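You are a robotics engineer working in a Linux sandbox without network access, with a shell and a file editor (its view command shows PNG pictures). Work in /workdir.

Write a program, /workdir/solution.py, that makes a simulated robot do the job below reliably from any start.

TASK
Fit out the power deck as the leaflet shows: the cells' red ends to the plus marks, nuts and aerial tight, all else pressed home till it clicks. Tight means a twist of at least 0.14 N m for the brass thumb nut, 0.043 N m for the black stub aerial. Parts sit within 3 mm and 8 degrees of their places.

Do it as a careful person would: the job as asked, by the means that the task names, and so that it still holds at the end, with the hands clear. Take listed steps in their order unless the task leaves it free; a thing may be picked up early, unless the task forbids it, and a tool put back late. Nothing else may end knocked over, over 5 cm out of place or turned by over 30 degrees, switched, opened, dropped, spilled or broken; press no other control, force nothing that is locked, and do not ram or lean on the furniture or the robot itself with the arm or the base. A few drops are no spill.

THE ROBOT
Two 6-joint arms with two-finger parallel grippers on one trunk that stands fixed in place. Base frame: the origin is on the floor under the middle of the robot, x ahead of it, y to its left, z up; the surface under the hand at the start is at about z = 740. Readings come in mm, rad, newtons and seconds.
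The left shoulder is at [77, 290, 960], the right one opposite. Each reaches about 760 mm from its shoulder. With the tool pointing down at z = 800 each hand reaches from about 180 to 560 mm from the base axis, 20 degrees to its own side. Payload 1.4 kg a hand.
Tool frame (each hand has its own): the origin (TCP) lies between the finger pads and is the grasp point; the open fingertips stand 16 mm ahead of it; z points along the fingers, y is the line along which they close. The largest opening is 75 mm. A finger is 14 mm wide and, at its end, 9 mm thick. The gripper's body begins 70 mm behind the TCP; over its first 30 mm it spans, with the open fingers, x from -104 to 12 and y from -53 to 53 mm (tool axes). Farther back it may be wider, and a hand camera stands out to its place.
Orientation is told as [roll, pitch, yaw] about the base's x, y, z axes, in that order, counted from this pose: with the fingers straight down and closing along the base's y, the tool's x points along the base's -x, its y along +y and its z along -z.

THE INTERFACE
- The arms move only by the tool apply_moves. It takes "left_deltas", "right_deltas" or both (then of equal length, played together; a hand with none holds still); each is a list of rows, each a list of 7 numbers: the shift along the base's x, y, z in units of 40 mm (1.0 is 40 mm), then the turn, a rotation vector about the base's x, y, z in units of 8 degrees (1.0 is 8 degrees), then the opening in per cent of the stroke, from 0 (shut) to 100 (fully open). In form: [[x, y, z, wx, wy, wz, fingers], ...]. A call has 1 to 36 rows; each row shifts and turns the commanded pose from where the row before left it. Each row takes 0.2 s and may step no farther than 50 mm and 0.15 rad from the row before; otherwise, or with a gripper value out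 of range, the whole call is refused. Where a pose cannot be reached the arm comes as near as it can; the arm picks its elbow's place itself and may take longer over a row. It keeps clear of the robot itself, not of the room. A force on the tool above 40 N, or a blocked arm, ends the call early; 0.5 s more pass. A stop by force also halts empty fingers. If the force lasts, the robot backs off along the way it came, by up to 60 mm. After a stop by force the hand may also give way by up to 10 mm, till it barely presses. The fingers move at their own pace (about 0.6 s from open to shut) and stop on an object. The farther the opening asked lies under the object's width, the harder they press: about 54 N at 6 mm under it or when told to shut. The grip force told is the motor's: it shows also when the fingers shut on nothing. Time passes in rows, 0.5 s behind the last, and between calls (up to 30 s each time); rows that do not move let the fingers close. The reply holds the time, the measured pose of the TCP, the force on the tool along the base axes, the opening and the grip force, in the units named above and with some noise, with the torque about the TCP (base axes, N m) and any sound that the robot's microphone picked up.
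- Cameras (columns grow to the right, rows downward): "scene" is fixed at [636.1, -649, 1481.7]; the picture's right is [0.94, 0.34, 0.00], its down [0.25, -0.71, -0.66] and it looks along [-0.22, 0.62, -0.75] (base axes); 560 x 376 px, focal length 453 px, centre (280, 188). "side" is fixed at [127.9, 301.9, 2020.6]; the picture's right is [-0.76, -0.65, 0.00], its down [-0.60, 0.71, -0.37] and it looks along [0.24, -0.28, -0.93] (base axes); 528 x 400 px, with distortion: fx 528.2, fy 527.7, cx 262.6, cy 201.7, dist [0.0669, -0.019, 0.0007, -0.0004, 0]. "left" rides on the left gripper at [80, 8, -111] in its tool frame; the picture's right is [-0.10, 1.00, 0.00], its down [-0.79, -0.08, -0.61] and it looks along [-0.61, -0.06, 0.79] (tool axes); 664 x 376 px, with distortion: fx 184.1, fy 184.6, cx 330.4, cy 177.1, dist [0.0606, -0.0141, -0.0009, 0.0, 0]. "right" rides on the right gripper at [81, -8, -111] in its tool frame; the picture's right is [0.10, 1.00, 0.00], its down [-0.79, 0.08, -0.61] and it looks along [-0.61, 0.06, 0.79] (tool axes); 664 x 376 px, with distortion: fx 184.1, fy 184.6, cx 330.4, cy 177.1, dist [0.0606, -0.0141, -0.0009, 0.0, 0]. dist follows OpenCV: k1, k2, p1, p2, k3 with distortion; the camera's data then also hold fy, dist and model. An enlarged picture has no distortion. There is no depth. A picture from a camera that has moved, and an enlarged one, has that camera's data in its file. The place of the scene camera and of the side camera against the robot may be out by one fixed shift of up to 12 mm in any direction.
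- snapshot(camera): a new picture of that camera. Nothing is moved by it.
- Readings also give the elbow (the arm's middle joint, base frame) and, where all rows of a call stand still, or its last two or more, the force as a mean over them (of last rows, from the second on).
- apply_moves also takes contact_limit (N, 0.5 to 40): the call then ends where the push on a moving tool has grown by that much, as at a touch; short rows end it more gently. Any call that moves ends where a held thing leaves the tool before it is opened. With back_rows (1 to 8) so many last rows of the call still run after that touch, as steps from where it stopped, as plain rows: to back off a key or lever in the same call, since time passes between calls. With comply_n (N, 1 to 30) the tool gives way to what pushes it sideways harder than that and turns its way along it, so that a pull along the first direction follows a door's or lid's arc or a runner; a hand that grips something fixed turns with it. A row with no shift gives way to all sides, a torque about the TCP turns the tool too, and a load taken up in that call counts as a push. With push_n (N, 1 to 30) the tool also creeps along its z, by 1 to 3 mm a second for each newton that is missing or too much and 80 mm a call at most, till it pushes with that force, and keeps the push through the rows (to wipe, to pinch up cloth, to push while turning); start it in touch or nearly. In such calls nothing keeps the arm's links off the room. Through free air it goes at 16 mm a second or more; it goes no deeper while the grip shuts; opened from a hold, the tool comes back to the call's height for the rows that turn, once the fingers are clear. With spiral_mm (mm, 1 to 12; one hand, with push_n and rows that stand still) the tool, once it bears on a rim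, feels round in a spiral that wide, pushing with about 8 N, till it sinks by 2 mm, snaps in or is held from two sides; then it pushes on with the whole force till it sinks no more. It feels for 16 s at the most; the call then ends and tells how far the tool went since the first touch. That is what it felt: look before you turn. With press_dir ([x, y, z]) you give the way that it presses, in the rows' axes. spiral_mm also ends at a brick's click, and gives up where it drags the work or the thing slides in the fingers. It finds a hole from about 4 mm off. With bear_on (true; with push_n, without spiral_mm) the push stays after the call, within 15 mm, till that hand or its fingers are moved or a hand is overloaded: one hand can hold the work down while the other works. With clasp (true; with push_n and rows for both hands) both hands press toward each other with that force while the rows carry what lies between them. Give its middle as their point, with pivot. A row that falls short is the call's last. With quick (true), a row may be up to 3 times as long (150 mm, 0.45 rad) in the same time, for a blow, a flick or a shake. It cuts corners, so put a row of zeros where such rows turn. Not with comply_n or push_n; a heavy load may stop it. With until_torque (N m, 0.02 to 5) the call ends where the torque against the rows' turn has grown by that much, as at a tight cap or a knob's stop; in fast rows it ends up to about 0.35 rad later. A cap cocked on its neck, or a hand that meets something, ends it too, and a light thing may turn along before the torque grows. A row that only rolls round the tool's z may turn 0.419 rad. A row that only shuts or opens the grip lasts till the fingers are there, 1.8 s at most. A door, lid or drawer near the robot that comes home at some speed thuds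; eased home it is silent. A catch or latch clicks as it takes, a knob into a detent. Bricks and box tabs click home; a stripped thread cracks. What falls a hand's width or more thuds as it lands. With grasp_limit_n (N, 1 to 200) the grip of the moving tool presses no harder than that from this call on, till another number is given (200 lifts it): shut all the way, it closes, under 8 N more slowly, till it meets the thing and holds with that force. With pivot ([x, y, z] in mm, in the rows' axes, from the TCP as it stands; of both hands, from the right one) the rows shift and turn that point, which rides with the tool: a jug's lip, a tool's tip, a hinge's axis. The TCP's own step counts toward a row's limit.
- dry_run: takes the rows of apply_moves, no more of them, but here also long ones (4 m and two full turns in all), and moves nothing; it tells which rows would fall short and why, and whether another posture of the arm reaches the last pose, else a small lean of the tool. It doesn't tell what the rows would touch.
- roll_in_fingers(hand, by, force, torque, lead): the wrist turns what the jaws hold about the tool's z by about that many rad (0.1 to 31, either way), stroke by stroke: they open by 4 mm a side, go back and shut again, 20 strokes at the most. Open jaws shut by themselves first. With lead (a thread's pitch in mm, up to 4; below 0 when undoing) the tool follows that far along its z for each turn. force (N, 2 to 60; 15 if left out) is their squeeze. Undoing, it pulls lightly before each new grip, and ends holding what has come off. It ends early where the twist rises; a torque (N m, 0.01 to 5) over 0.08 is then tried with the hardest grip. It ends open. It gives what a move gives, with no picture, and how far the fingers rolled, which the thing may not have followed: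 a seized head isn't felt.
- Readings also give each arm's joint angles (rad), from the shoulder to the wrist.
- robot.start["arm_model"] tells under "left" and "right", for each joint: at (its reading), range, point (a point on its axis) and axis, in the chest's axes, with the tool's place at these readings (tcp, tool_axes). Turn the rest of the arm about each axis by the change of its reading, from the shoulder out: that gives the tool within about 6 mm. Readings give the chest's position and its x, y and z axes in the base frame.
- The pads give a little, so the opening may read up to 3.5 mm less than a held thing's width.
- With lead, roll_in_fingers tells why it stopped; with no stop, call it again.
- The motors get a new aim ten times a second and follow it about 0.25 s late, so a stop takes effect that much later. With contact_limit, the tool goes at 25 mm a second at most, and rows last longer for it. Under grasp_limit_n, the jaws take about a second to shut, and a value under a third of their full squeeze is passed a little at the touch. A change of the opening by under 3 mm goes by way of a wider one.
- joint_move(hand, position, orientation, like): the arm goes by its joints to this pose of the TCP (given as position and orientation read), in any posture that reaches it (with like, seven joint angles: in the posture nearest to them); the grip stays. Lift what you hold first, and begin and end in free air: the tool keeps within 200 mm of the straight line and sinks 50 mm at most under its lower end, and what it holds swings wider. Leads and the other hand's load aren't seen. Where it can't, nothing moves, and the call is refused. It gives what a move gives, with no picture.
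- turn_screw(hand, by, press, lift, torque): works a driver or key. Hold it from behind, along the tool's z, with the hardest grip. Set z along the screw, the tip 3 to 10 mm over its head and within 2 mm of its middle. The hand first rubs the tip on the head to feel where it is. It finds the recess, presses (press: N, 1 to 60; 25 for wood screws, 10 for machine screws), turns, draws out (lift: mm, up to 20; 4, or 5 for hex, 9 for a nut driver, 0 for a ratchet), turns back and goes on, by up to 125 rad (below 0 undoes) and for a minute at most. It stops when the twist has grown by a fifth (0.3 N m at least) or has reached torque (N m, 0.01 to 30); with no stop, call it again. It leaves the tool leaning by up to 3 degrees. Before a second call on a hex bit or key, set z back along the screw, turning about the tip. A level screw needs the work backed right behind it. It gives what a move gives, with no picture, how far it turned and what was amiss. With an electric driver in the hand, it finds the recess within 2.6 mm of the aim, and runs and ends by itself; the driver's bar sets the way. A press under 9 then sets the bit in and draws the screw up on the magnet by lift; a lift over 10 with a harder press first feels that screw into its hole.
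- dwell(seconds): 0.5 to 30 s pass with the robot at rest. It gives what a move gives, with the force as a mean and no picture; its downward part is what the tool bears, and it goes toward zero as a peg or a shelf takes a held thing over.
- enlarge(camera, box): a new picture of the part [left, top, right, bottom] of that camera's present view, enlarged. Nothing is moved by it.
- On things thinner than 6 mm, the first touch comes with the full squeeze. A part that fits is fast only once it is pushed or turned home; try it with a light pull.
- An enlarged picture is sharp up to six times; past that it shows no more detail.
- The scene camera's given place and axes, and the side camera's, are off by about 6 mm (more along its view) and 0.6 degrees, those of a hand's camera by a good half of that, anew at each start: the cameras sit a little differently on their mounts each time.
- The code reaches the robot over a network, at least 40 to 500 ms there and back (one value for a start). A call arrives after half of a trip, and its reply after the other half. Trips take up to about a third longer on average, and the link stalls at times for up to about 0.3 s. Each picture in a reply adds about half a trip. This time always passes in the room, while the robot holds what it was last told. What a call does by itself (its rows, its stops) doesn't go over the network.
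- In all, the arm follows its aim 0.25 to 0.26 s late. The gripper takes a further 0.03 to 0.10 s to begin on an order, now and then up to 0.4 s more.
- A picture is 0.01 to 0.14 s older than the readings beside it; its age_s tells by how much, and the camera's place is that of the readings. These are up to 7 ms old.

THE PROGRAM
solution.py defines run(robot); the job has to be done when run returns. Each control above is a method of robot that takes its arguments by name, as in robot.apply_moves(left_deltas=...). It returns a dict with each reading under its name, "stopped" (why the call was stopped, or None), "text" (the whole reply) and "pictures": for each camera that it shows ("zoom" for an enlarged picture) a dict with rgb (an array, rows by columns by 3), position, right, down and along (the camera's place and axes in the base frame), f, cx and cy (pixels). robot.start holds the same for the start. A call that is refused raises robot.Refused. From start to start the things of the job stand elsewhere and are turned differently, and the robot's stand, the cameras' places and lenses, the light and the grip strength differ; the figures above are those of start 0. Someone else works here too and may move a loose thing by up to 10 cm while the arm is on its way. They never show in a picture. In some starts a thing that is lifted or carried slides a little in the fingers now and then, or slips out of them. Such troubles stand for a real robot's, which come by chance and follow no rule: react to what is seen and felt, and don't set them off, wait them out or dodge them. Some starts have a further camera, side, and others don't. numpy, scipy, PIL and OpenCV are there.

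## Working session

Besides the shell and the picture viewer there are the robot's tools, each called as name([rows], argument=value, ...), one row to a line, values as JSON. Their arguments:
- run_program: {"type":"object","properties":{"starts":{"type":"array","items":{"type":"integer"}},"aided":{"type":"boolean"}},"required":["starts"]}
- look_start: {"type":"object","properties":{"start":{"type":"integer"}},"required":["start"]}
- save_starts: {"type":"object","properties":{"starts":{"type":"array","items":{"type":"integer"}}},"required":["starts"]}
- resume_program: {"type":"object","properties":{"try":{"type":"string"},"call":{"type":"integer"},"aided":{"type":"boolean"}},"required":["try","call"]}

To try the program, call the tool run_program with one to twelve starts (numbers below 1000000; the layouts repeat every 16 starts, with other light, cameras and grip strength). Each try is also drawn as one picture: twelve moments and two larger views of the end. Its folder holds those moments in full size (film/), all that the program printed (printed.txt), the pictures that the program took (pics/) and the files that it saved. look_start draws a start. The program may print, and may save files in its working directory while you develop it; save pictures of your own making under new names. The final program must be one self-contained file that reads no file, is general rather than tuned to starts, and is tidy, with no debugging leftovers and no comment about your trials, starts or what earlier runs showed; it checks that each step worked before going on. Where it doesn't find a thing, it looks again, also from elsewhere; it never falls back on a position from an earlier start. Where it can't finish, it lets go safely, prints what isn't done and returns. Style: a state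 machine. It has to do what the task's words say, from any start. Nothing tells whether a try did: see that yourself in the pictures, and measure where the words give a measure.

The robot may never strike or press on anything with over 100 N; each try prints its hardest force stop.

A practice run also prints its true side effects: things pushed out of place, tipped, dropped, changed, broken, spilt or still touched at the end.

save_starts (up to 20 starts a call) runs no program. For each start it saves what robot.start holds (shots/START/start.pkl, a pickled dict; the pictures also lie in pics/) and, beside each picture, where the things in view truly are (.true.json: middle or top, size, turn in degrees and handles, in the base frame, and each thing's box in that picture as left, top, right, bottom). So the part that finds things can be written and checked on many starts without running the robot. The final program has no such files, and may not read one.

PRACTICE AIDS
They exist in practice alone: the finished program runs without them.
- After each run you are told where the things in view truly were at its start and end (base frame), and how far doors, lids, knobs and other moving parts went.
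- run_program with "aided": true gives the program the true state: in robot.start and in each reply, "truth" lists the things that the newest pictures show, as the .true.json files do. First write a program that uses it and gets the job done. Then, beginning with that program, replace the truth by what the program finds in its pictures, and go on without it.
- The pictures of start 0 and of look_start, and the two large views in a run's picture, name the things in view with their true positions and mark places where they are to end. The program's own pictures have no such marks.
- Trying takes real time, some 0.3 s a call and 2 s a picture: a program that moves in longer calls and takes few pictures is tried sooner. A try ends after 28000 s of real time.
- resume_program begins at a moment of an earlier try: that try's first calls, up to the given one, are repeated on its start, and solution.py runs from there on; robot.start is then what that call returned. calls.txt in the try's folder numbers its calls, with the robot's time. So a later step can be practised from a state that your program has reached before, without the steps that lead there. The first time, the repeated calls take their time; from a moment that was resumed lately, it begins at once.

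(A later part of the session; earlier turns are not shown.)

```bash
cd /workdir; cat src/a_geom.py src/b_kin.py src/c_shapes.py
```

```text
import math

import cv2
import numpy as np
from scipy import ndimage, optimize
from scipy.spatial.transform import Rotation

# ---------------------------------------------------------------------------
# Geometry: poses are 4 x 4 matrices, lengths are in mm, angles in rad
# ---------------------------------------------------------------------------

TABLE_Z = 740.0
DEG = math.pi / 180
TOOL_DOWN = np.diag([-1.0, 1.0, -1.0])


def rot(vector):
    return cv2.Rodrigues(np.asarray(vector, float).reshape(3, 1))[0]


def rotvec(matrix):
    return Rotation.from_matrix(matrix[:3, :3]).as_rotvec()


def rot_x(a):
    return rot([a, 0, 0])


def rot_y(a):
    return rot([0, a, 0])


def rot_z(a):
    return rot([0, 0, a])


def pose(place=(0, 0, 0), turn=None):
    out = np.eye(4)
    out[:3, 3] = place
    if turn is not None:
        out[:3, :3] = turn
    return out


def inv(p):
    return pose(-p[:3, :3].T @ p[:3, 3], p[:3, :3].T)


def apply(p, points):
    return np.asarray(points, float) @ p[:3, :3].T + p[:3, 3]


def shifted(p, by):
    out = p.copy()
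    out[:3, 3] += by
    return out


def twist(x):
    """The pose of a shift x[:3] and a rotation vector x[3:6]."""
    return pose(x[:3], rot(x[3:6]))


def untwist(p):
    return np.r_[p[:3, 3], rotvec(p)]


def difference(a, b):
    """Shift and rotation vector, in base axes, that lead from pose a to pose b."""
    return np.r_[b[:3, 3] - a[:3, 3], rotvec(b[:3, :3] @ a[:3, :3].T)]


def moved(p, by):
    return pose(p[:3, 3] + by[:3], rot(by[3:6]) @ p[:3, :3])


def motion_at(lever):
    """The matrix that carries a small shift and turn over to a point `lever` away."""
    out = np.eye(6)
    out[:3, 3:] = np.cross(np.eye(3), lever).T
    return out


def yaw_of(p):
    return math.atan2(p[1, 0], p[0, 0])


def wrap(a):
    return (a + math.pi) % (2 * math.pi) - math.pi


def norm(v):
    return float(np.linalg.norm(v))


def unit(v):
    return np.asarray(v, float) / norm(v)


def tool_pose(position, orientation):
    return pose(position, Rotation.from_euler('xyz', orientation).as_matrix() @ TOOL_DOWN)


# ---------------------------------------------------------------------------
# Arm kinematics
# ---------------------------------------------------------------------------

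JOINTS = [0, 1, 3, 4, 5, 6]
UPRIGHT = np.array([0, 0, 90, 90, 90, 0]) * DEG


class Kinematics:
    """Forward and inverse kinematics of one arm, from the robot's own arm model."""

    def __init__(self, start, side):
        model = start['arm_model'][side]
        chest = pose(start['chest position'])
        at = np.array(model['at'])[JOINTS]
        self.limits = np.array(model['range'])[JOINTS]
        self.points, self.axes = [], []
        link = chest
        for point, axis, turn in zip(np.array(model['point'])[JOINTS], np.array(model['axis'])[JOINTS], UPRIGHT - at):
            self.points.append(apply(link, point))
            self.axes.append(np.round(link[:3, :3] @ unit(axis)))
            link = link @ self.about(point, unit(axis), turn)
        self.points, self.axes = np.array(self.points), np.array(self.axes)
        self.tcp = pose(apply(link, model['tcp']), TOOL_DOWN)
        self.foot = np.r_[self.points[0, :2], 0.0]
        wrist = np.r_[self.points[5, :2], self.points[4, 2]]
        self.wrist_in_tool = apply(inv(self.tcp), wrist)
        self.wrist_drop = self.points[3, 2] - wrist[2]

    @staticmethod
    def about(point, axis, angle):
        turn = rot(axis * angle)
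        return pose(point - turn @ point, turn)

    def frames(self, q):
        """The tool's pose, and each joint's point and axis, at joint angles q."""
        link, points, axes = np.eye(4), [], []
        for point, axis, turn in zip(self.points, self.axes, q - UPRIGHT):
            points.append(apply(link, point))
            axes.append(link[:3, :3] @ axis)
            link = link @ self.about(point, axis, turn)
        return link @ self.tcp, np.array(points), np.array(axes)

    def forward(self, q):
        return self.frames(q)[0]

    def inverse(self, tool):
        """Joint angles for a tool pose, or None where the wrist is too far out."""
        wrist = apply(tool, self.wrist_in_tool) - self.foot
        azimuth = math.atan2(wrist[1], wrist[0])
        turn = rot_z(-azimuth) @ tool[:3, :3] @ TOOL_DOWN
        pitch = math.atan2(turn[0, 2], turn[2, 2])
        lean = -math.asin(np.clip(turn[1, 2], -1, 1))
        roll = math.atan2(turn[1, 0], turn[1, 1])
        shoulder, elbow, knuckle = ((p - self.foot)[[0, 2]] for p in self.points[1:4])
        reach = np.array([norm(wrist[:2]) + self.wrist_drop * math.sin(pitch),
                          wrist[2] + self.wrist_drop * math.cos(pitch)]) - shoulder
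        upper, fore = elbow - shoulder, knuckle - elbow
        a, b, c = norm(upper), norm(fore), norm(reach)
        if not abs(a - b) + 20 < c < a + b - 0.5:
            return None
        rise = math.atan2(reach[1], reach[0])
        q2 = math.atan2(upper[1], upper[0]) - rise - math.acos((a * a + c * c - b * b) / (2 * a * c))
        q23 = math.atan2(fore[1], fore[0]) - rise + math.acos((b * b + c * c - a * a) / (2 * b * c))
        return UPRIGHT + [azimuth * self.axes[0, 2], q2, q23 - q2, pitch - q23,
                          lean * self.axes[4, 0], roll * self.axes[5, 2]]

    def margin(self, q):
        """How far the nearest joint is from its end; the elbow must also stay bent."""
        room = np.minimum(q - self.limits[:, 0], self.limits[:, 1] - q)
        return float(min(room.min(), q[2] - 0.36))

    def length(self, start, end):
        """How many rows at full pace the way by the joints takes."""
        poses = [self.forward(start + (end - start) * share) for share in np.linspace(0, 1, 7)]
        steps = np.array([difference(a, b) for a, b in zip(poses, poses[1:])])
        return 6 * max(np.linalg.norm(steps[:, :3], axis=1).max() / 42, np.linalg.norm(steps[:, 3:], axis=1).max() / 0.13)


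# ---------------------------------------------------------------------------
# Shapes: things are made of convex solids whose edges may be rounded
# ---------------------------------------------------------------------------

class Solid:
    """The hull of two rings of corners, grown all round by `rounding`."""

    def __init__(self, lower, upper, colour, rounding=0.0, smooth=False, trust=1.0, crease=0.4):
        self.rings = np.array([lower, upper], float)
        if self.normals()[-1] @ (self.rings[1].mean(0) - self.rings[0].mean(0)) < 0:
            self.rings = self.rings[:, ::-1]
        self.colour, self.rounding, self.smooth = colour, rounding, smooth
        self.trust, self.crease = trust, crease

    def placed(self, where):
        return Solid(*apply(where, self.rings), self.colour, self.rounding, self.smooth, self.trust, self.crease)

    def normals(self):
        """Outward normals of the sides, then of the lower and the upper end."""
        lower, upper = self.rings
        ahead, above = np.roll(lower, -1, 0), np.roll(upper, -1, 0)
        sides = np.cross(above - lower, upper - ahead)
        ends = [np.cross(ring - ring[0], np.roll(ring, -1, 0) - ring[0]).sum(0) for ring in self.rings]
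        normals = np.vstack([sides, -ends[0], ends[1]])
        return normals / np.linalg.norm(normals, axis=1, keepdims=True)

    def faces(self):
        lower, upper = self.rings
        return [*np.stack([lower, np.roll(lower, -1, 0), np.roll(upper, -1, 0), upper], 1), lower, upper]


def box(x, y, width, depth, z0, z1, colour, rounding=0.0, **look):
    corners = np.array([[-1, -1], [1, -1], [1, 1], [-1, 1]]) * [width / 2 - rounding, depth / 2 - rounding] + [x, y]
    return Solid(*(np.c_[corners, np.full(4, z)] for z in (z0 + rounding, z1 - rounding)), colour, rounding, **look)


def cylinder(x, y, diameter, z0, z1, colour, rounding=0.0, top=None, sides=24, **look):
    angles = np.arange(sides) * 2 * math.pi / sides
    circle = np.c_[np.cos(angles), np.sin(angles)] / math.cos(math.pi / sides) ** 0.6
    rings = [np.c_[circle * (d / 2 - rounding) + [x, y], np.full(sides, z)]
             for d, z in ((diameter, z0 + rounding), (top or diameter, z1 - rounding))]
    return Solid(*rings, colour, rounding, smooth=True, **look)


def socket(x, y, width, depth, z0, z1, colour, wall=2.5, lead=1.2, **look):
    """Four walls round a hole, bevelled at its mouth."""
    section = [(0, z0), (0, z1), (wall - lead, z1), (wall, z1 - lead), (wall, z0)]
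    mitres = [[(x + i * (width / 2 - inset), y + j * (depth / 2 - inset), z) for inset, z in section]
              for i, j in ((-1, -1), (1, -1), (1, 1), (-1, 1))]
    return [Solid(mitres[k - 1], mitres[k], colour, **look) for k in range(4)]


def patch(x, y, width, depth, z, colour, trust=1.0):
    """A flat mark on a level face."""
    return box(x, y, width, depth, z, z + 0.02, colour, trust=trust, crease=0)


def spot(x, y, diameter, z, colour, trust=1.0):
    """A round mark or hole on a level face."""
    return cylinder(x, y, diameter, z, z + 0.02, colour, trust=trust, crease=0)


class Shape:
    """Solids in one frame, with points along their edges to be matched against pictures."""

    def __init__(self, solids, spacing=1.2, counts=None):
        self.solids = solids
        self.corners = np.vstack([s.rings.reshape(-1, 3) for s in solids])
        edges, planes, self.first_plane = [], [], []
        for index, solid in enumerate(solids):
            normals, (lower, upper) = solid.normals(), solid.rings
            n, sides = len(lower), normals[:-2]
            for a, b, other, crease in ((lower, np.roll(lower, -1, 0), normals[[-2] * n], solid.crease),
                                        (upper, np.roll(upper, -1, 0), normals[[-1] * n], solid.crease),
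                                        (lower, upper, np.roll(sides, 1, 0), 0 if solid.smooth else solid.crease)):
                edges.append(np.c_[a, b, sides, other, np.tile([solid.rounding, solid.trust, crease, index], (n, 1))])
            anchors = np.vstack([lower, lower[:1], upper[:1]])
            self.first_plane.append(sum(map(len, planes)))
            planes.append(np.c_[normals, (normals * anchors).sum(1) + 0.55 * solid.rounding - 0.06])
        edges, self.planes = np.vstack(edges), np.vstack(planes)
        lengths = np.linalg.norm(edges[:, 3:6] - edges[:, :3], axis=1)
        self.counts = np.diff(np.round(np.r_[0, np.cumsum(lengths)] / spacing)).astype(int) if counts is None else counts
        which = np.repeat(np.arange(len(edges)), self.counts)
        along = (np.arange(len(which)) - (np.cumsum(self.counts) - self.counts)[which] + 0.5) / self.counts[which]
        e = edges[which]
        self.points = e[:, :3] + (e[:, 3:6] - e[:, :3]) * along[:, None]
        self.tangents = (e[:, 3:6] - e[:, :3]) / lengths[which, None]
        self.face_a, self.face_b = e[:, 6:9], e[:, 9:12]
        self.rounding, self.trust, self.crease = e[:, 12:15].T
        self.owner = e[:, 15].astype(int)

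    def edges_from(self, eye):
        """Every edge point as it shows from `eye`, its outward direction and its weight (0 if it faces away)."""
        view = eye - self.points
        sees_a, sees_b = (self.face_a * view).sum(1) > 0, (self.face_b * view).sum(1) > 0
        middle = self.face_a + self.face_b
        middle /= np.linalg.norm(middle, axis=1, keepdims=True)
        outward = np.cross(self.tangents, view)
        outward /= np.linalg.norm(outward, axis=1, keepdims=True) * np.where((outward * middle).sum(1) < 0, -1, 1)[:, None]
        outline = sees_a != sees_b
        points = self.points + self.rounding[:, None] * np.where(outline[:, None], outward, middle)
        return points, outward, self.trust * np.where(outline, 1.0, self.crease * sees_a), outline

    def crossings(self, origins, directions, grow=0.0):
        """Where rays enter and leave each solid, in lengths of their direction vectors."""
        normals = self.planes[:, :3].T.astype(np.float32)
        room = (self.planes[:, 3] + grow).astype(np.float32) - origins.astype(np.float32) @ normals
        speed = directions.astype(np.float32) @ normals
        speed[speed == 0] = 1e-9
        when = room / speed
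        return (np.maximum.reduceat(np.where(speed < 0, when, -np.inf), self.first_plane, axis=1),
                np.minimum.reduceat(np.where(speed > 0, when, np.inf), self.first_plane, axis=1))

    def hides(self, points, eye, grow=0.0):
        enter, leave = self.crossings(points, eye - points, grow)
        return ((enter < leave) & (leave > 0.001) & (enter < 1)).any(1)

    def distance(self, points):
        """About how far each point lies outside the shape; negative inside."""
        outside = points.astype(np.float32) @ self.planes[:, :3].T.astype(np.float32) - self.planes[:, 3].astype(np.float32)
        return np.maximum.reduceat(outside, self.first_plane, axis=1).min(1)
```

```bash
cd /workdir; cat src/d_vision.py src/e_kit.py
```

```text
# ---------------------------------------------------------------------------
# Vision: fitting shapes to the edges in a picture
# ---------------------------------------------------------------------------

class Picture:
    """An undistorted picture and its pinhole camera."""

    def __init__(self, data):
        self.rgb = np.ascontiguousarray(data['rgb'], np.float32)
        self.f, self.centre = float(data['f']), np.array([data['cx'], data['cy']], float) - 0.5
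        axes = Rotation.from_matrix(np.array([data['right'], data['down'], data['along']]).T).as_matrix()
        self.told = pose(data['position'], axes)
        self.size = np.array(self.rgb.shape[1::-1])
        self.soft = cv2.GaussianBlur(self.rgb, (0, 0), 0.7)

    def pixels(self, points):
        """Where points given in the camera's frame show."""
        return points[..., :2] / np.maximum(points[..., 2:], 1.0) * self.f + self.centre

    def rays(self, pixels):
        pixels = np.asarray(pixels, float)
        return np.concatenate([(pixels - self.centre) / self.f, np.ones(pixels.shape[:-1] + (1,))], -1)

    def contains(self, pixels, border=0):
        return ((pixels >= border) & (pixels <= self.size - 1 - border)).all(-1)

    def sample(self, pixels):
        grid = np.ascontiguousarray(pixels, np.float32)
        return cv2.remap(self.soft, grid, None, cv2.INTER_LINEAR, borderMode=cv2.BORDER_REPLICATE)


class Outline:
    """The edge points of a shape that show in a picture; `blockers` are (shape, pose, margin) in the camera's frame."""

    def __init__(self, picture, shape, where, blockers=(), most=900, border=3):
        eye = inv(where)[:3, 3]
        points, outward, weight, is_outline = shape.edges_from(eye)
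        seen = apply(where, points)
        end_on = np.abs((shape.tangents * (points - eye)).sum(1)) > 0.97 * np.linalg.norm(points - eye, axis=1)
        index = np.flatnonzero((weight > 0) & ~end_on & (seen[:, 2] > 20) & picture.contains(picture.pixels(seen), border))
        if len(index) > 2 * most:
            index = index[np.linspace(0, len(index) - 1, 2 * most).astype(int)]
        index = index[~shape.hides(points[index], eye)]
        for other, place, margin in blockers:
            into = inv(place)
            index = index[~other.hides(apply(into, seen[index]), into[:3, 3], margin)]
        self.picture, self.index = picture, index
        self.points, self.outward, self.tangents = points[index], outward[index], shape.tangents[index]
        self.weight, self.is_outline = weight[index], is_outline[index]

    def __len__(self):
        return len(self.index)

    def project(self, where):
        """The points in the camera's frame, their pixels and the edges' outward normals in the picture."""
        seen = apply(where, self.points)
        pixels = self.picture.pixels(seen)
        along = self.picture.pixels(seen + 0.1 * self.tangents @ where[:3, :3].T) - pixels
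        normals = np.c_[along[:, 1], -along[:, 0]] / np.linalg.norm(along, axis=1, keepdims=True)
        across = self.picture.pixels(seen + 0.1 * self.outward @ where[:3, :3].T) - pixels
        return seen, pixels, normals * np.where((normals * across).sum(1) < 0, -1, 1)[:, None]


def edge_candidates(picture, pixels, normals, reach, keep=3):
    """The strongest colour steps across each edge point: their offsets in pixels and their strengths."""
    steps = np.arange(-reach - 2, reach + 3)
    line = pixels[:, None] + steps[:, None] * normals[:, None]
    along = np.c_[-normals[:, 1], normals[:, 0]][:, None]
    profile = sum(picture.sample(line + k * along) for k in (-2, 0, 2)) / 3
    slope = np.linalg.norm(profile[:, 2:] - profile[:, :-2], axis=2) / 2
    before, here, after = slope[:, :-2], slope[:, 1:-1], slope[:, 2:]
    peaks = np.where((here >= before) & (here > after), here, 0)
    best = np.argsort(-peaks, axis=1)[:, :keep]
    before, here, after, strength = (np.take_along_axis(a, best, 1) for a in (before, here, after, peaks))
    return best - reach + np.clip((after - before) / np.maximum(2 * (2 * here - before - after), 1e-6), -0.5, 0.5), strength


def edge_jacobian(picture, seen, normals, pivot):
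    """How the edge points move along their normals as the shape shifts and turns about `pivot`."""
    depth = seen[:, 2:]
    shift = picture.f / depth * np.c_[normals, -(normals * seen[:, :2]).sum(1, keepdims=True) / depth]
    return np.c_[shift, np.cross(seen - pivot, shift)]


def spread(axes, shift, turn):
    """Information matrix of a pose known to within `shift` mm and `turn` degrees along the given axes."""
    both = np.kron(np.eye(2), axes[:3, :3])
    return both @ np.diag(1 / np.r_[np.ones(3) * shift, np.ones(3) * turn * DEG] ** 2) @ both.T


class Fit:
    """A shape's pose in the camera's frame, drawn from `guess` to the picture's edges and held by a prior."""

    def __init__(self, picture, shape, guess, prior, information, blockers=(), reaches=(8, 4, 3), most=900):
        self.pose, self.score, self.count, self.information = guess, 0.0, 0, information
        for reach in reaches:
            self.outline = outline = Outline(picture, shape, self.pose, blockers, most)
            if len(outline) < 12:
                return
            _, pixels, normals = outline.project(self.pose)
            offsets, strength = edge_candidates(picture, pixels, normals, reach)
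            targets = (pixels * normals).sum(1, keepdims=True) + offsets
            sure = strength ** 2 / (strength ** 2 + 5.0 ** 2)
            sure *= np.sqrt(strength / np.maximum(strength.max(1, keepdims=True), 1e-6))
            for width in np.geomspace(reach * 0.6, max(0.9, reach * 0.2), 5):
                seen = apply(self.pose, outline.points)
                errors = targets - (picture.pixels(seen) * normals).sum(1, keepdims=True)
                belief = sure / (1 + (errors / width) ** 2) ** 2
                pick = belief.argmax(1)[:, None]
                error, belief = np.take_along_axis(errors, pick, 1)[:, 0], np.take_along_axis(belief, pick, 1)[:, 0]
                jacobian = edge_jacobian(picture, seen, normals, self.pose[:3, 3])
                noise = 0.6 ** 2 + (0.22 * picture.f / seen[:, 2]) ** 2
                weighted = jacobian.T * (belief * outline.weight / noise)
                self.evidence = weighted @ jacobian
                self.information = self.evidence + information
                pull = weighted @ error + information @ difference(self.pose, prior)
                self.pose = moved(self.pose, np.linalg.solve(self.information, pull))
        self.error, self.belief, self.count = error, belief, len(outline)
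        matched = (np.abs(errors) < 1.5) & (strength > 3.0)
        self.score = float(np.average(matched.any(1), weights=outline.weight))


class EdgeMap:
    """How well each pixel of a shrunken picture looks like an edge, for each of several directions."""

    DIRECTIONS = 12

    def __init__(self, picture, shrink):
        self.picture, self.shrink = picture, shrink
        small = cv2.resize(picture.rgb, None, fx=1 / shrink, fy=1 / shrink, interpolation=cv2.INTER_AREA)
        small = cv2.GaussianBlur(small, (0, 0), 0.7)
        gx, gy = (cv2.Sobel(small, cv2.CV_32F, *order, scale=1 / 8) for order in ((1, 0), (0, 1)))
        xx, xy, yy = (gx * gx).sum(2), (gx * gy).sum(2), (gy * gy).sum(2)
        self.maps = []
        for angle in np.arange(self.DIRECTIONS) * math.pi / self.DIRECTIONS:
            c, s = math.cos(angle), math.sin(angle)
            across = c * c * xx + 2 * c * s * xy + s * s * yy
            aligned = (across / (xx + yy + 1e-3)) ** 4
            self.maps.append((aligned * np.sqrt(np.maximum(across, 0) / (across + 12.0 ** 2))).astype(np.float32))
        self.padded = {}

    def scores(self, pixels, normals, weights, reach):
        """The mean edge response for every shift of up to `reach` shrunken pixels."""
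        if reach not in self.padded:
            self.padded[reach] = [cv2.copyMakeBorder(m, *[reach + 1] * 4, cv2.BORDER_CONSTANT, value=0.08) for m in self.maps]
        maps, side = self.padded[reach], 2 * reach + 1
        spots = np.round((pixels + 0.5) / self.shrink - 0.5).astype(int) + 1
        ways = np.round(np.arctan2(normals[:, 1], normals[:, 0]) / math.pi * self.DIRECTIONS).astype(int) % self.DIRECTIONS
        total = np.zeros((side, side), np.float32)
        for (x, y), way, weight in zip(spots.tolist(), ways.tolist(), weights.tolist()):
            total = cv2.scaleAdd(maps[way][y:y + side, x:x + side], weight, total)
        return total / max(weights.sum(), 1e-6)


def swung(picture, where, shift):
    """The pose turned about the camera so that the picture's middle shifts by so many pixels."""
    a, b = unit(picture.rays(picture.size / 2)), unit(picture.rays(picture.size / 2 + shift))
    return pose(turn=rot(np.cross(a, b))) @ where


def search(picture, shape, guesses, radius, blockers=(), keep=3, shrink=2):
    """The best matches of a shape's edges within `radius` pixels of the guessed poses, best first."""
    edges, reach, found = EdgeMap(picture, shrink), int(radius / shrink), []
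    for guess in guesses:
        outline = Outline(picture, shape, guess, blockers, most=200)
        if len(outline) < 12:
            continue
        _, pixels, normals = outline.project(guess)
        scores = edges.scores(pixels, normals, outline.weight, reach)
        for _ in range(2):
            _, score, _, at = cv2.minMaxLoc(scores)
            found.append((score, swung(picture, guess, (np.array(at) - reach) * shrink)))
            cv2.circle(scores, at, 4, 0, -1)
    found.sort(key=lambda item: -item[0])
    return found[:keep]


# ---------------------------------------------------------------------------
# The kit. Each part's frame has its origin under its middle and lies parallel
# to the deck's once the part is seated. The deck's origin is on its plate,
# with x toward the arming socket and y toward the board's side.
# ---------------------------------------------------------------------------

CREAM, WHITE, STEEL, GREY = (215, 212, 200), (230, 230, 235), (180, 185, 195), (88, 95, 110)
SLATE, BLACK, BRASS, YELLOW = (55, 58, 68), (36, 37, 42), (200, 165, 65), (205, 165, 30)
RED, ORANGE, GREEN, TEAL = (190, 50, 55), (215, 115, 45), (30, 115, 75), (55, 150, 165)
BLUE, PURPLE, WOOD = (45, 85, 195), (110, 50, 150), (160, 125, 85)
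DECK_Z = TABLE_Z + 8


def deck_solids():
    faint = dict(rounding=0.4, trust=0.45)
    solids = [box(0, 0, 220, 100, -4, 0, CREAM, 0.4), box(0, 0, 256, 110, -8, -4, SLATE, **faint)]
    for s in (1, -1):
        solids += [box(0, s * 52.8, 24, 5.2, -4, 3.2, SLATE, **faint), box(s * 112.8, 0, 5.2, 16, -4, 3.2, SLATE, **faint),
                   spot(s * 122, 0, 7, -3.5, STEEL, 0.3), patch(-23, s * 17, 9, 9, 0.05, RED),
                   box(-88, s * 39.7, 15.4, 15.4, 0, 23.6, CREAM, **faint), box(-66, s * 17, 56, 10, 0, 4.3, CREAM, **faint),
                   cylinder(-88, s * 39.7, 3.8, 21.6, 29.4, BRASS, 1.2, sides=12, crease=0)]
        for t in (1, -1):
            solids += [box(t * 103.8, s * 52.8, 14.5, 5.2, -4, 3.2, SLATE, **faint),
                       box(t * 112.8, s * 45.8, 5.2, 19.2, -4, 3.2, SLATE, **faint),
                       box(-66 + t * 35.05, s * 17, 3.3, 18, 0, 19.8, CREAM, **faint)]
            solids += [box(-66 + t * 24, s * 17 + u * 10.9, 5.8, 2.9, 0, 16, CREAM, **faint) for u in (1, -1)]
    solids += [cylinder(x, y, 8, 0, 8, CREAM, sides=16, **faint) for x, y in ((-6, 41), (46, 41), (98, 41), (46, 0))]
    for x in (-6, 98):
        solids += [cylinder(x, 0, 10, 0, 8, CREAM, sides=16, **faint), cylinder(x, 0, 4.8, 8, 16.5, STEEL, sides=12, **faint)]
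    solids += [cylinder(x, -33, 3.8, -1, 5.7, BRASS, 1.0, sides=12, crease=0) for x in (20, 40)]
    return solids + socket(74, -33, 19.35, 12.35, 0, 7, YELLOW, 2.3, 1.0)


def board_solids():
    solids = [box(0, 0, 119.9, 57.9, 0, 1.7, GREEN), cylinder(52, 18, 7.7, 1.7, 10.5, SLATE, 0.4, sides=16)]
    solids += [spot(x, -19, 6, 1.7, SLATE) for x in (-52, 52)]
    for x, y, width, depth in ((-44, 14, 15.7, 21.7), (-14, 14, 15.7, 21.7), (26, 14, 27.3, 17.3), (22, -17, 17.3, 15.3)):
        solids += socket(x, y, width, depth, 1.7, 8.75, BLACK, 2.3, 1.15)
    for x, colour in ((-26, RED), (-4, BLUE)):
        solids += socket(x, -16, 7.8, 20.8, 1.7, 8.7, colour, 2.8, 1.5)
    return solids


def nut_solids():
    return [cylinder(0, 0, 22.2, 9.3, 17.7, BRASS, 0.4, sides=32), cylinder(0, 0, 10.8, 0, 9.8, BRASS, 0.4),
            spot(0, 0, 5.8, 17.7, BLACK, 0.7)]


def cell_solids():
    lying = pose([0, 0, 9], rot_y(90 * DEG))
    return [s.placed(lying) for s in (cylinder(0, 0, 18, -32.4, 30.6, TEAL, 0.4, sides=32),
                                      cylinder(0, 0, 18.1, 19.4, 30.5, RED, sides=32, crease=1),
                                      cylinder(0, 0, 6, 29.6, 32.4, STEEL, sides=12, trust=0.3))]


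def clamp_solids():
    return [box(0, 0, 16, 94, 0, 10.6, ORANGE, 0.7)]


def charger_solids():
    return [box(0, 0, 22, 12, 0, 7.4, BLACK), box(0, 0, 31.8, 21.9, 7.4, 8.8, GREEN),
            box(9.45, 0, 14.7, 13.9, 8.8, 16.1, STEEL, 0.6), box(-8, 0, 10, 10, 8.8, 15.5, SLATE, 1.5)]


def driver_solids():
    return [box(0, 0, 10, 16, 0, 7.4, BLACK), box(0, 0, 16, 21.9, 7.4, 8.8, PURPLE),
            box(0, 0, 13.9, 13.9, 8.8, 9.6, STEEL, trust=0.4),
            *[box(i * 3.2, 0, 1.1, 13.9, 9.3, 19.9, STEEL, trust=0.6) for i in range(-2, 3)]]


def relay_solids():
    return [box(0, 0, 12, 10, 0, 7.5, BLACK), box(0, 0, 17.8, 15.8, 7.2, 25, BLACK, 0.9)]


def fuse_solids(colour):
    return [box(0, 0, 5.4, 18.9, 7.1, 19.5, colour, 0.6), *[box(0, y, 0.8, 5, 0, 7.4, STEEL) for y in (-4.75, 4.75)]]


def receiver_solids():
    return [box(0, 0, 36, 22, 0, 15.1, GREY, 1.6), cylinder(9, 0, 5.8, 14, 20.1, BRASS, 0.7, sides=16),
            patch(-8, 0, 16, 14, 15.15, WHITE)]


def link_solids():
    around, rings = np.arange(8) * math.pi / 4, []
    for a, z in [(0, 20), *[(a, 26.8) for a in np.linspace(0, math.pi, 7)], (math.pi, 20)]:
        radius = 4.55 + 1.8 * np.cos(around)
        rings.append(np.c_[radius * math.cos(a), 1.8 * np.sin(around), z + radius * math.sin(a)])
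    return [box(0, 0, 14, 7, 0, 7.5, YELLOW), box(0, 0, 18.9, 11.9, 7.2, 20.8, YELLOW, 1.0),
            *[Solid(a, b, RED, smooth=True, trust=0.4, crease=0) for a, b in zip(rings, rings[1:])]]


def aerial_solids():
    return [cylinder(0, 0, 14.4, 0, 8.5, BRASS, 0.3, crease=0.6), cylinder(0, 0, 13.8, 8.5, 22.8, BLACK, crease=0),
            cylinder(0, 0, 13.8, 22.8, 31.3, BLACK, top=5.3, crease=0),
            cylinder(0, 0, 5.6, 30.3, 62.6, BLACK, 0.6, top=4.65, sides=12, crease=0)]


def finger_solids(gap):
    """Both fingers in the tool's frame."""
    solids = []
    for s in (1, -1):
        rings = [[(x, s * (gap / 2 + y), z) for x, y in ((back, inner), (front, inner), (front, outer), (back, outer))]
                 for z, front, back, inner, outer in ((16, 6.2, -4.9, -0.4, 1.95), (-13, 7.2, -30.2, 0.15, 6.8),
                                                      (-48, 8.3, -61.2, 2, 21), (-64, 9, -102, 2, 23))]
        solids += [Solid(a, b, SLATE, crease=0) for a, b in zip(rings, rings[1:])]
    return solids


DECK = Shape(deck_solids(), 1.5)
```

```bash
cd /workdir; cat src/f_arm.py dev/e5.py dev/log.py dev/mk.sh dev/v.py dev/data.py dev/mos.py
```

```text
# ---------------------------------------------------------------------------
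# The arms. The motors' readings are some degrees off, so each arm learns its
# own errors from its pictures of the deck; all other code uses true poses.
# ---------------------------------------------------------------------------

class ArmModel:
    """Where the tool and its camera truly are at given joint readings."""

    FOOT, OFFSET, SAG, PLAY, MOUNT = slice(0, 6), slice(6, 12), slice(12, 16), slice(16, 22), slice(22, 28)
    SPREAD = np.r_[[12] * 3, [1 * DEG] * 3, [2 * DEG] * 6, [1.5 * DEG] * 4, [0.08 * DEG] * 6, 3, 3, 6, [0.35 * DEG] * 3]

    def __init__(self, kinematics, told_mount):
        self.kinematics, self.told_mount = kinematics, told_mount
        self.errors = np.zeros(len(self.SPREAD))
        self.covariance = np.diag(self.SPREAD ** 2)
        self.sightings = []

    @property
    def foot(self):
        at = pose(self.kinematics.points[0])
        return at @ twist(self.errors[self.FOOT]) @ inv(at)

    @property
    def mount(self):
        """The camera's pose in the tool's frame."""
        return self.told_mount @ twist(self.errors[self.MOUNT])

    def loads(self, q):
        """About what torque the arm's own weight puts on joints 2 to 5."""
        tool, points, axes = self.kinematics.frames(q)
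        weights = np.array([1, 1, 0.6, 1]) / 1000
        middles = np.array([(points[1] + points[2]) / 2, (points[2] + points[3]) / 2, points[4], apply(tool, [0, 0, -100])])
        return np.array([axes[j] @ np.cross(weights[j - 1:] @ (middles[j - 1:] - points[j]), [0, 0, -1]) for j in range(1, 5)])

    def bend(self, q, sense):
        return self.errors[self.OFFSET] + self.errors[self.PLAY] * sense + np.r_[0, self.errors[self.SAG] * self.loads(q), 0]

    def tool(self, q, sense):
        return self.foot @ self.kinematics.forward(q + self.bend(q, sense))

    def joints(self, tool, sense):
        """The readings at which the tool is truly at this pose; None if it is out of reach."""
        true = self.kinematics.inverse(inv(self.foot) @ tool)
        return None if true is None else true - self.bend(true - self.bend(true, sense), sense)

    def margin(self, tool):
        """How far the nearest joint is from its end at this pose; negative if out of reach."""
        true = self.kinematics.inverse(inv(self.foot) @ tool)
        return -1.0 if true is None else self.kinematics.margin(true - self.errors[self.OFFSET])

    def predict(self, q, sense, where):
        """A thing's pose in the camera's frame and its derivative by the errors; q is None for the tool's own fingers."""
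        slopes = np.zeros((6, len(self.SPREAD)))
        if q is None:
            seen = inv(self.mount) @ where
        else:
            tool, points, axes = self.kinematics.frames(q + self.bend(q, sense))
            camera = self.foot @ tool @ self.mount
            seen, points, axes = inv(camera) @ where, apply(self.foot, points), axes @ self.foot[:3, :3].T
            joints = np.vstack([np.cross(axes, where[:3, 3] - points).T, axes.T])
            slopes[:, self.FOOT] = motion_at(where[:3, 3] - points[0])
            slopes[:, self.OFFSET], slopes[:, self.PLAY] = joints, joints * sense
            slopes[:, self.SAG] = joints[:, 1:5] * self.loads(q)
            slopes = np.kron(np.eye(2), camera[:3, :3].T) @ slopes
        slopes[:, self.MOUNT] = motion_at(seen[:3, 3])
        return seen, -slopes

    def learn(self, q, sense, where, seen, covariance):
        """Take in that a thing at `where` showed at `seen`, and solve for the errors again."""
        self.sightings.append((q, sense, where, seen, np.linalg.inv(covariance)))
        for width in (1e4, 100, 15) if len(self.sightings) < 12 else (15,):
            information, pull = np.diag(self.SPREAD ** -2), -self.errors / self.SPREAD ** 2
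            for q, sense, where, seen, weight in self.sightings:
                expected, slopes = self.predict(q, sense, where)
                miss = difference(expected, seen)
                weighted = slopes.T @ weight / (1 + miss @ weight @ miss / width)
                information, pull = information + weighted @ slopes, pull + weighted @ miss
            self.covariance = np.linalg.inv(information)
            self.errors = self.errors + self.covariance @ pull


class Blocked(Exception):
    """An arm did not get where it was sent."""


class Hand:
    """One arm with its gripper and camera."""

    STROKE = 75.0
    GAP_SCALE = 1.015

    def __init__(self, robot, side):
        self.robot, self.side = robot, side
        self.kinematics = Kinematics(robot.start, side)
        self.lens = robot.start['pictures'][side]
        self.q, self.turned_at, self.sense = None, None, np.zeros(6)
        self.opening = self.STROKE
        self.note(robot.start)
        self.model = ArmModel(self.kinematics, inv(self.reading) @ Picture(self.lens).told)

    def note(self, reply):
        self.reply, self.gap = reply, reply[self.side + '_finger_gap']
        self.force = np.array(reply[self.side + '_contact_force'])
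        self.read(tool_pose(reply[self.side + '_position'], reply[self.side + '_orientation']))
        return reply

    def read(self, reading):
        self.reading, self.q = reading, self.kinematics.inverse(reading)
        if self.q is None:
            self.q = np.array(self.reply[self.side + '_joint angles'])[JOINTS]
        if self.turned_at is None:
            self.turned_at = self.q
        turned = np.abs(self.q - self.turned_at) > 0.004
        self.sense = np.where(turned, np.sign(self.q - self.turned_at), self.sense)
        self.turned_at = np.where(turned, self.q, self.turned_at)

    @property
    def tool(self):
        return self.model.tool(self.q, self.sense)

    @property
    def camera(self):
        return self.tool @ self.model.mount

    def play(self, steps, rest=0, **options):
        """Send steps of the commanded pose (mm and rad, in base axes), then `rest` rows that stand still."""
        percent = float(np.clip(100 * self.opening / self.STROKE, 0, 100))
        rows = [[*(step[:3] / 40).tolist(), *(step[3:] / (8 * DEG)).tolist(), percent] for step in [*steps, *np.zeros((rest, 6))]]
        for first in range(0, len(rows), 36):
            reply = self.note(self.robot.apply_moves(**{self.side + '_deltas': rows[first:first + 36]}, **options))
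            if reply['stopped']:
                break
        return reply

    def joints(self, tool):
        q = self.model.joints(tool, self.sense)
        if q is None:
            raise Blocked('a pose is out of reach')
        return q

    def follow(self, joints, **options):
        """Play a path given as joint readings, from where the arm is."""
        poses = [self.reading] + [self.kinematics.forward(q) for q in joints]
        return self.play([difference(a, b) for a, b in zip(poses, poses[1:])], **options)

    def line(self, target, pace=20.0, **options):
        """Move straight to a pose, by at most `pace` mm a row."""
        start = self.tool
        way = difference(start, target)
        rows = math.ceil(max(norm(way[:3]) / pace, norm(way[3:]) / (pace * 0.005), 0.1))
        return self.follow([self.joints(moved(start, way * (i + 1) / rows)) for i in range(rows)], **options)

    def swing(self, target):
        """Move through free air to a pose, by the joints, easing in and out."""
        end = self.joints(target)
        size = self.kinematics.length(self.q, end)
        rows = math.ceil(size * 1.5) + 1
        ease = (1 - np.cos(np.arange(1, rows + 1) * math.pi / rows)) / 2
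        return self.follow([self.q + (end - self.q) * share for share in ease])

    def shift(self, by, pace=20.0, **options):
        """Shift the commanded pose, whatever the arm has done so far."""
        rows = max(1, math.ceil(norm(by) / pace))
        by = np.asarray(by, float) @ self.model.foot[:3, :3]
        return self.play([np.r_[by / rows, 0, 0, 0]] * rows, **options)

    def grip(self, opening, **options):
        self.opening = opening
        return self.play([], rest=1, **options)

    def look(self, point, zoom):
        """An enlarged picture from this hand's camera, centred on a point."""
        lens = self.lens
        matrix = np.array([[lens['f'], 0, lens['cx']], [0, lens.get('fy', lens['f']), lens['cy']], [0, 0, 1]])
        seen = apply(inv(self.camera), [point])
        middle = cv2.projectPoints(seen, np.zeros(3), np.zeros(3), matrix, np.array(lens.get('dist', [0.0] * 5)))[0].ravel()
        picture = Picture(enlarged(self.robot, self.side, middle, zoom))
        self.read(picture.told @ inv(self.model.told_mount))
        return picture


def enlarged(robot, camera, middle, zoom):
    size = np.array(robot.start['pictures'][camera]['rgb'].shape[1::-1])
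    half = size / zoom / 2
    middle = np.clip(middle, half, size - half)
    return robot.enlarge(camera=camera, box=[*(middle - half).tolist(), *(middle + half).tolist()])['pictures']['zoom']
LOG=open('dbg.txt','w',buffering=1)
def log(*a): print(*a,file=LOG)
BODY=[box(-46,0,116,106,-100,-64,SLATE)]
def hand_blockers(hand,margin=1.5): return [(Shape(finger_solids(hand.gap*hand.GAP_SCALE)+BODY,20),inv(hand.model.mount),margin)]
def sight(hand,shape,where,point,zoom,blockers,q='arm',floor=(0.25,0.08)):
    picture=hand.look(point,zoom); q=hand.q if q=='arm' else None
    guess,slopes=hand.model.predict(q,hand.sense,where)
    at=apply(inv(hand.camera),point); M=motion_at(guess[:3,3]-at); fl=M@np.linalg.inv(spread(np.eye(4),*floor))@M.T
    cov=slopes@hand.model.covariance@slopes.T+4*fl; Mi=np.linalg.inv(M); sd=np.sqrt(np.diag(Mi@cov@Mi.T)); px=norm(sd[:2])*picture.f/at[2]
    starts=[guess]; reaches=(8,5,3)
    if px>4:
        S=np.random.default_rng(0).multivariate_normal(np.zeros(6),cov,40 if px>12 else 10)*1.3; gs=[guess]
        for x in S:
            g=moved(guess,x); p2=picture.pixels(apply(g@inv(guess),at)); gs.append(swung(picture,g,picture.pixels(at)-p2))
        starts=[g for s,g in search(picture,shape,gs,3.5*px,blockers,keep=4,shrink=3 if px>12 else 2)]; reaches=(14,9,6,4,3)
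    fit=max((Fit(picture,shape,g,guess,np.linalg.inv(cov),blockers,reaches) for g in starts),key=lambda f:f.score)
    d=Mi@difference(guess,fit.pose)
    log(hand.robot.n-1,hand.side,'sight px',round(px,1),'score',round(fit.score,2),fit.count,d[:3],d[3:]/DEG)
    if fit.score>0.45: hand.model.learn(q,hand.sense,where,fit.pose,np.linalg.inv(fit.evidence+spread(np.eye(4),50,20))+fl)
    return fit
def viewpoint(hand,point,roll,dist):
    f=hand.kinematics.foot; az=math.atan2(point[1]-f[1],point[0]-f[0])
    for tilt in (0,10,20,30):
        R=rot_z(az)@rot_y(-tilt*DEG)@rot_z(roll)@TOOL_DOWN; T=pose(point-apply(pose(turn=R)@hand.model.mount,[0,-0.18*dist,dist]),R); T[2,3]=max(T[2,3],835)
        if hand.model.margin(T)>0.1 and T[0,3]>260: return T
def run(robot):
    robot=Logged(robot); hands={s:Hand(robot,s) for s in ('left','right')}
    def park(h):
        sg=1 if h.side=='left' else -1
        if h.tool[2,3]<900: h.shift([-10,0,40])
        h.swing(pose([225,sg*430,1000],rot_z(sg*0.5)@TOOL_DOWN))
    for h in hands.values(): park(h)
    r=robot.snapshot(camera='scene'); t=[t for t in r['truth'] if 'deck' in t['name']][0]
    D=pose([t['centre'][0]+5,t['centre'][1]-7,DECK_Z],rot_z((t['yaw']+0.4)*DEG))
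    H,W=robot.start['pictures']['scene']['rgb'].shape[:2]
    for j in range(5):
        for i in range(5): enlarged(robot,'scene',np.array([(i+.5)*W/5,(j+.5)*H/5]),5)
    for h in hands.values():
        views=[(p,viewpoint(h,p,roll*DEG,225)) for x,rolls in((-45,(0,-80,-40,40,80)),(45,(80,40,0,-40,-80))) for roll in rolls for p in [apply(D,[x,0,5])]]
        views=[v for v in views if v[1] is not None]; log(h.side,len(views),'views')
        if len(views)<3: continue
        for k,(p,T) in enumerate(views):
            if k==0: h.opening=45; h.swing(shifted(T,[-15,0,40]))
            h.swing(T)
            if k==0:
                for g in (45,12):
                    h.grip(g); sight(h,Shape(finger_solids(h.gap*h.GAP_SCALE)[:2]+finger_solids(h.gap*h.GAP_SCALE)[3:5],0.7),np.eye(4),apply(h.tool,[0,0,0]),6,[],q=None,floor=([0.15,0.3,1.0],0.5))
                h.grip(75)
            sight(h,DECK,D,p,2.3,hand_blockers(h))
        log('errors',h.model.errors/np.where(h.model.SPREAD>1,1,DEG))
        rng=np.random.default_rng(1); h.opening=25
        for k in range(8):
            p=apply(D,[rng.uniform(-60,90),rng.uniform(-30,30),52]); f=h.kinematics.foot; az=math.atan2(p[1]-f[1],p[0]-f[0])
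            T=pose(p,rot_z(az+rng.uniform(-1.6,1.6))@TOOL_DOWN)
            if h.model.margin(shifted(T,[0,0,30]))<0.05: continue
            h.swing(shifted(T,[0,0,30])); out=[difference(shifted(T,[0,0,30]),h.tool)]
            for z in ((12,8,5,3,1,0) if k%2 else (0,0,0,0,0,0)):
                h.line(shifted(T,[0,0,z]),pace=8); out.append(difference(shifted(T,[0,0,z]),h.tool))
            log('settle',k,'\n',np.array([np.r_[o[:3],o[3:]/DEG] for o in out]),h.force)
            sight(h,DECK,D,apply(h.tool,[0,0,45]),4,hand_blockers(h)); h.shift([0,0,30])
        h.opening=75; park(h)


# ---- development only ----
import pickle as _pickle, time as _time
np.set_printoptions(precision=2, suppress=True, linewidth=200)
class Logged:
    def __init__(self, robot):
        self._r = robot; self.Refused = robot.Refused; self.start = robot.start; self.log = []; self.n = 0
        self.f = open('log.pkl', 'wb')
        self._put('start', {}, robot.start, 0)
    def _put(self, name, kw, r, dt):
        r2 = dict(r); r2['pictures'] = {c: {k: v for k, v in p.items() if k != 'rgb'} for c, p in r.get('pictures', {}).items()}
        _pickle.dump((self.n, name, kw, r2, dt), self.f); self.f.flush(); self.n += 1
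    def __getattr__(self, name):
        def call(**kw):
            t = _time.time()
            r = getattr(self._r, name)(**kw)
            self._put(name, kw, r, _time.time() - t)
            return r
        return call
#!/bin/bash
# mk.sh [dev files...] : build solution.py from src (+ dev wrappers)
cd /workdir; cat src/[a-z]_*.py > solution.py; if [ $# -gt 0 ]; then cat dev/log.py "$@" >> solution.py; fi; python3 -m py_compile solution.py && wc -l solution.py
import os; os.environ["OPENBLAS_NUM_THREADS"]="1"
import sys,glob
sys.path.insert(0,'/workdir/dev')
from data import *
for f in sorted(glob.glob('/workdir/src/[a-z]_*.py')): exec(compile(open(f).read(),f,'exec'))
np.set_printoptions(precision=2,suppress=True,linewidth=200)
def pic(p):
    m=dict(p['meta']); m['rgb']=rgb(p); return Picture(m)
def overlay(picture,items,scale=2,blockers=(),crop=None):
    im=cv2.resize(picture.rgb.astype(np.uint8),None,fx=scale,fy=scale,interpolation=cv2.INTER_CUBIC)
    allp=[]
    for k,(shape,where) in enumerate(items):
        o=Outline(picture,shape,where,blockers,most=5000,border=0)
        if not len(o): continue
        _,px,_=o.project(where); allp.append(px)
        for (x,y),ol in zip((px+0.5)*scale-0.5,o.is_outline):
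            cv2.circle(im,(int(x*16),int(y*16)),14,[(255,0,255),(0,255,0),(255,255,0)][k%3] if ol else (0,255,255),-1,cv2.LINE_AA,4)
    if crop and allp:
        c=((allp[0].min(0)+allp[0].max(0))/2*scale).astype(int); h=int(crop*scale/2)
        x=int(np.clip(c[0]-h,0,max(0,im.shape[1]-2*h))); y=int(np.clip(c[1]-h,0,max(0,im.shape[0]-2*h))); im=im[y:y+2*h,x:x+2*h]
    return im
def rectify(picture,where,z,x0,x1,y0,y1,s=5,grid=10):
    xs=np.arange(x0,x1,1/s); ys=np.arange(y1,y0,-1/s); X,Y=np.meshgrid(xs,ys)
    px=picture.pixels(apply(where,np.stack([X,Y,np.full_like(X,z)],-1)))
    im=cv2.remap(picture.rgb,px.astype(np.float32),None,cv2.INTER_CUBIC).clip(0,255).astype(np.uint8)
    if grid:
        for x in range(int(np.ceil(x0/grid)*grid),int(x1),grid):
            for y in range(int(np.ceil(y0/grid)*grid),int(y1),grid): cv2.circle(im,(int((x-x0)*s),int((y1-y)*s)),1,(255,0,255),-1)
            if x%20==0: cv2.putText(im,str(x),(int((x-x0)*s)-8,im.shape[0]-3),0,0.35,(255,255,0),1)
        for y in range(int(np.ceil(y0/20)*20),int(y1),20): cv2.putText(im,str(y),(0,int((y1-y)*s)+4),0,0.35,(255,255,0),1)
    return im
def dbg(run):
    out=[]
    for l in open(f'/workdir/runs/{run}/dbg.txt'):
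        if l[0].isdigit(): out.append((int(l.split()[0]),l.split()[1],l))
    return out
import pickle,glob,re,json,cv2,numpy as np
def calls(run):
    out=[]
    with open(f'/workdir/runs/{run}/log.pkl','rb') as f:
        while True:
            try: out.append(pickle.load(f))
            except EOFError: break
    return out
def pictures(run):
    """dict call number -> dict(file, cam, meta, state(latest readings), truth)"""
    cs=calls(run); files=sorted((f for f in glob.glob(f'/workdir/runs/{run}/pics/*.png')),key=lambda f:(int(re.search(r'/(\d+)_[a-z]+.png',f).group(1)),f))
    start=[f for f in files if '/000_' in f]; files=[f for f in files if '/000_' not in f]
    n=sum(1 for c in cs[1:] if c[3]['pictures']); files=files[len(files)-n:] if len(files)>n else files
    out={}; state={}; i=0
    for n,name,kw,r,dt in cs:
        if 'left_position' in r: state=r
        if n>0 and r['pictures'] and i<len(files):
            (c,m),=r['pictures'].items()
            out[n]=dict(file=files[i],cam=kw.get('camera'),meta=m,state=state,truth=r.get('truth'),n=n,run=run); i+=1
    return out
def rgb(p): return cv2.imread(p['file'])[:,:,::-1].copy()
def sheet(ims,cols,out='/workdir/pics/m.png',labels=None,scale=1):
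    if scale!=1: ims=[cv2.resize(i,None,fx=scale,fy=scale,interpolation=cv2.INTER_AREA if scale<1 else cv2.INTER_CUBIC) for i in ims]
    h=max(i.shape[0] for i in ims); w=max(i.shape[1] for i in ims)
    W=np.zeros((h*((len(ims)+cols-1)//cols),w*cols,3),np.uint8)
    for k,i in enumerate(ims):
        y,x=(k//cols)*h,(k%cols)*w; W[y:y+i.shape[0],x:x+i.shape[1]]=i
        if labels: cv2.putText(W,str(labels[k]),(x+2,y+12),0,0.42,(255,255,0),1,cv2.LINE_AA)
    cv2.imwrite(out,W[:,:,::-1])
exec(open('/workdir/dev/v.py').read())
import json,time
LAY={int(k):v for k,v in json.load(open('/workdir/dev/layouts.json')).items()}
DK={n:(380,40,-90) for n in range(16)}; DK.update({0:(380,-60,-90),3:(330,-10,-90),6:(330,-110,-90),9:(380,-110,-90),10:(330,-10,-90),12:(346,262,-45),15:(330,-10,-90)})
def mosaic(run):
    P=pictures(run); tiles=[p for p in P.values() if p['cam']=='scene' and p['meta']['f']>900][:25]; m=dict(tiles[0]['meta']); h,w=rgb(tiles[0]).shape[:2]
    im=np.zeros((h*5,w*5,3),np.uint8)
    for t in tiles:
        x,y=m['cx']-t['meta']['cx'],m['cy']-t['meta']['cy']; assert abs(x-round(x))<0.1 and abs(y-round(y))<0.1,(x,y)
        im[round(y):round(y)+h,round(x):round(x)+w]=rgb(t)
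    m['rgb']=im; return Picture(m)
RUNS=sorted(os.path.basename(d) for d in glob.glob('/workdir/runs/010_*'))
if __name__=='__main__':
    ims=[]
    for run in RUNS[:9]:
        p=mosaic(run); n=int(run.split('start')[1])%16; x,y,a=DK[n]; print(run,p.f,p.told[:3,3],p.size)
        ims.append(rectify(p,inv(p.told)@pose([x,y,740],rot_z(a*DEG)),0,-330,430,-170,420,s=0.85,grid=0))
    sheet(ims,3)
```

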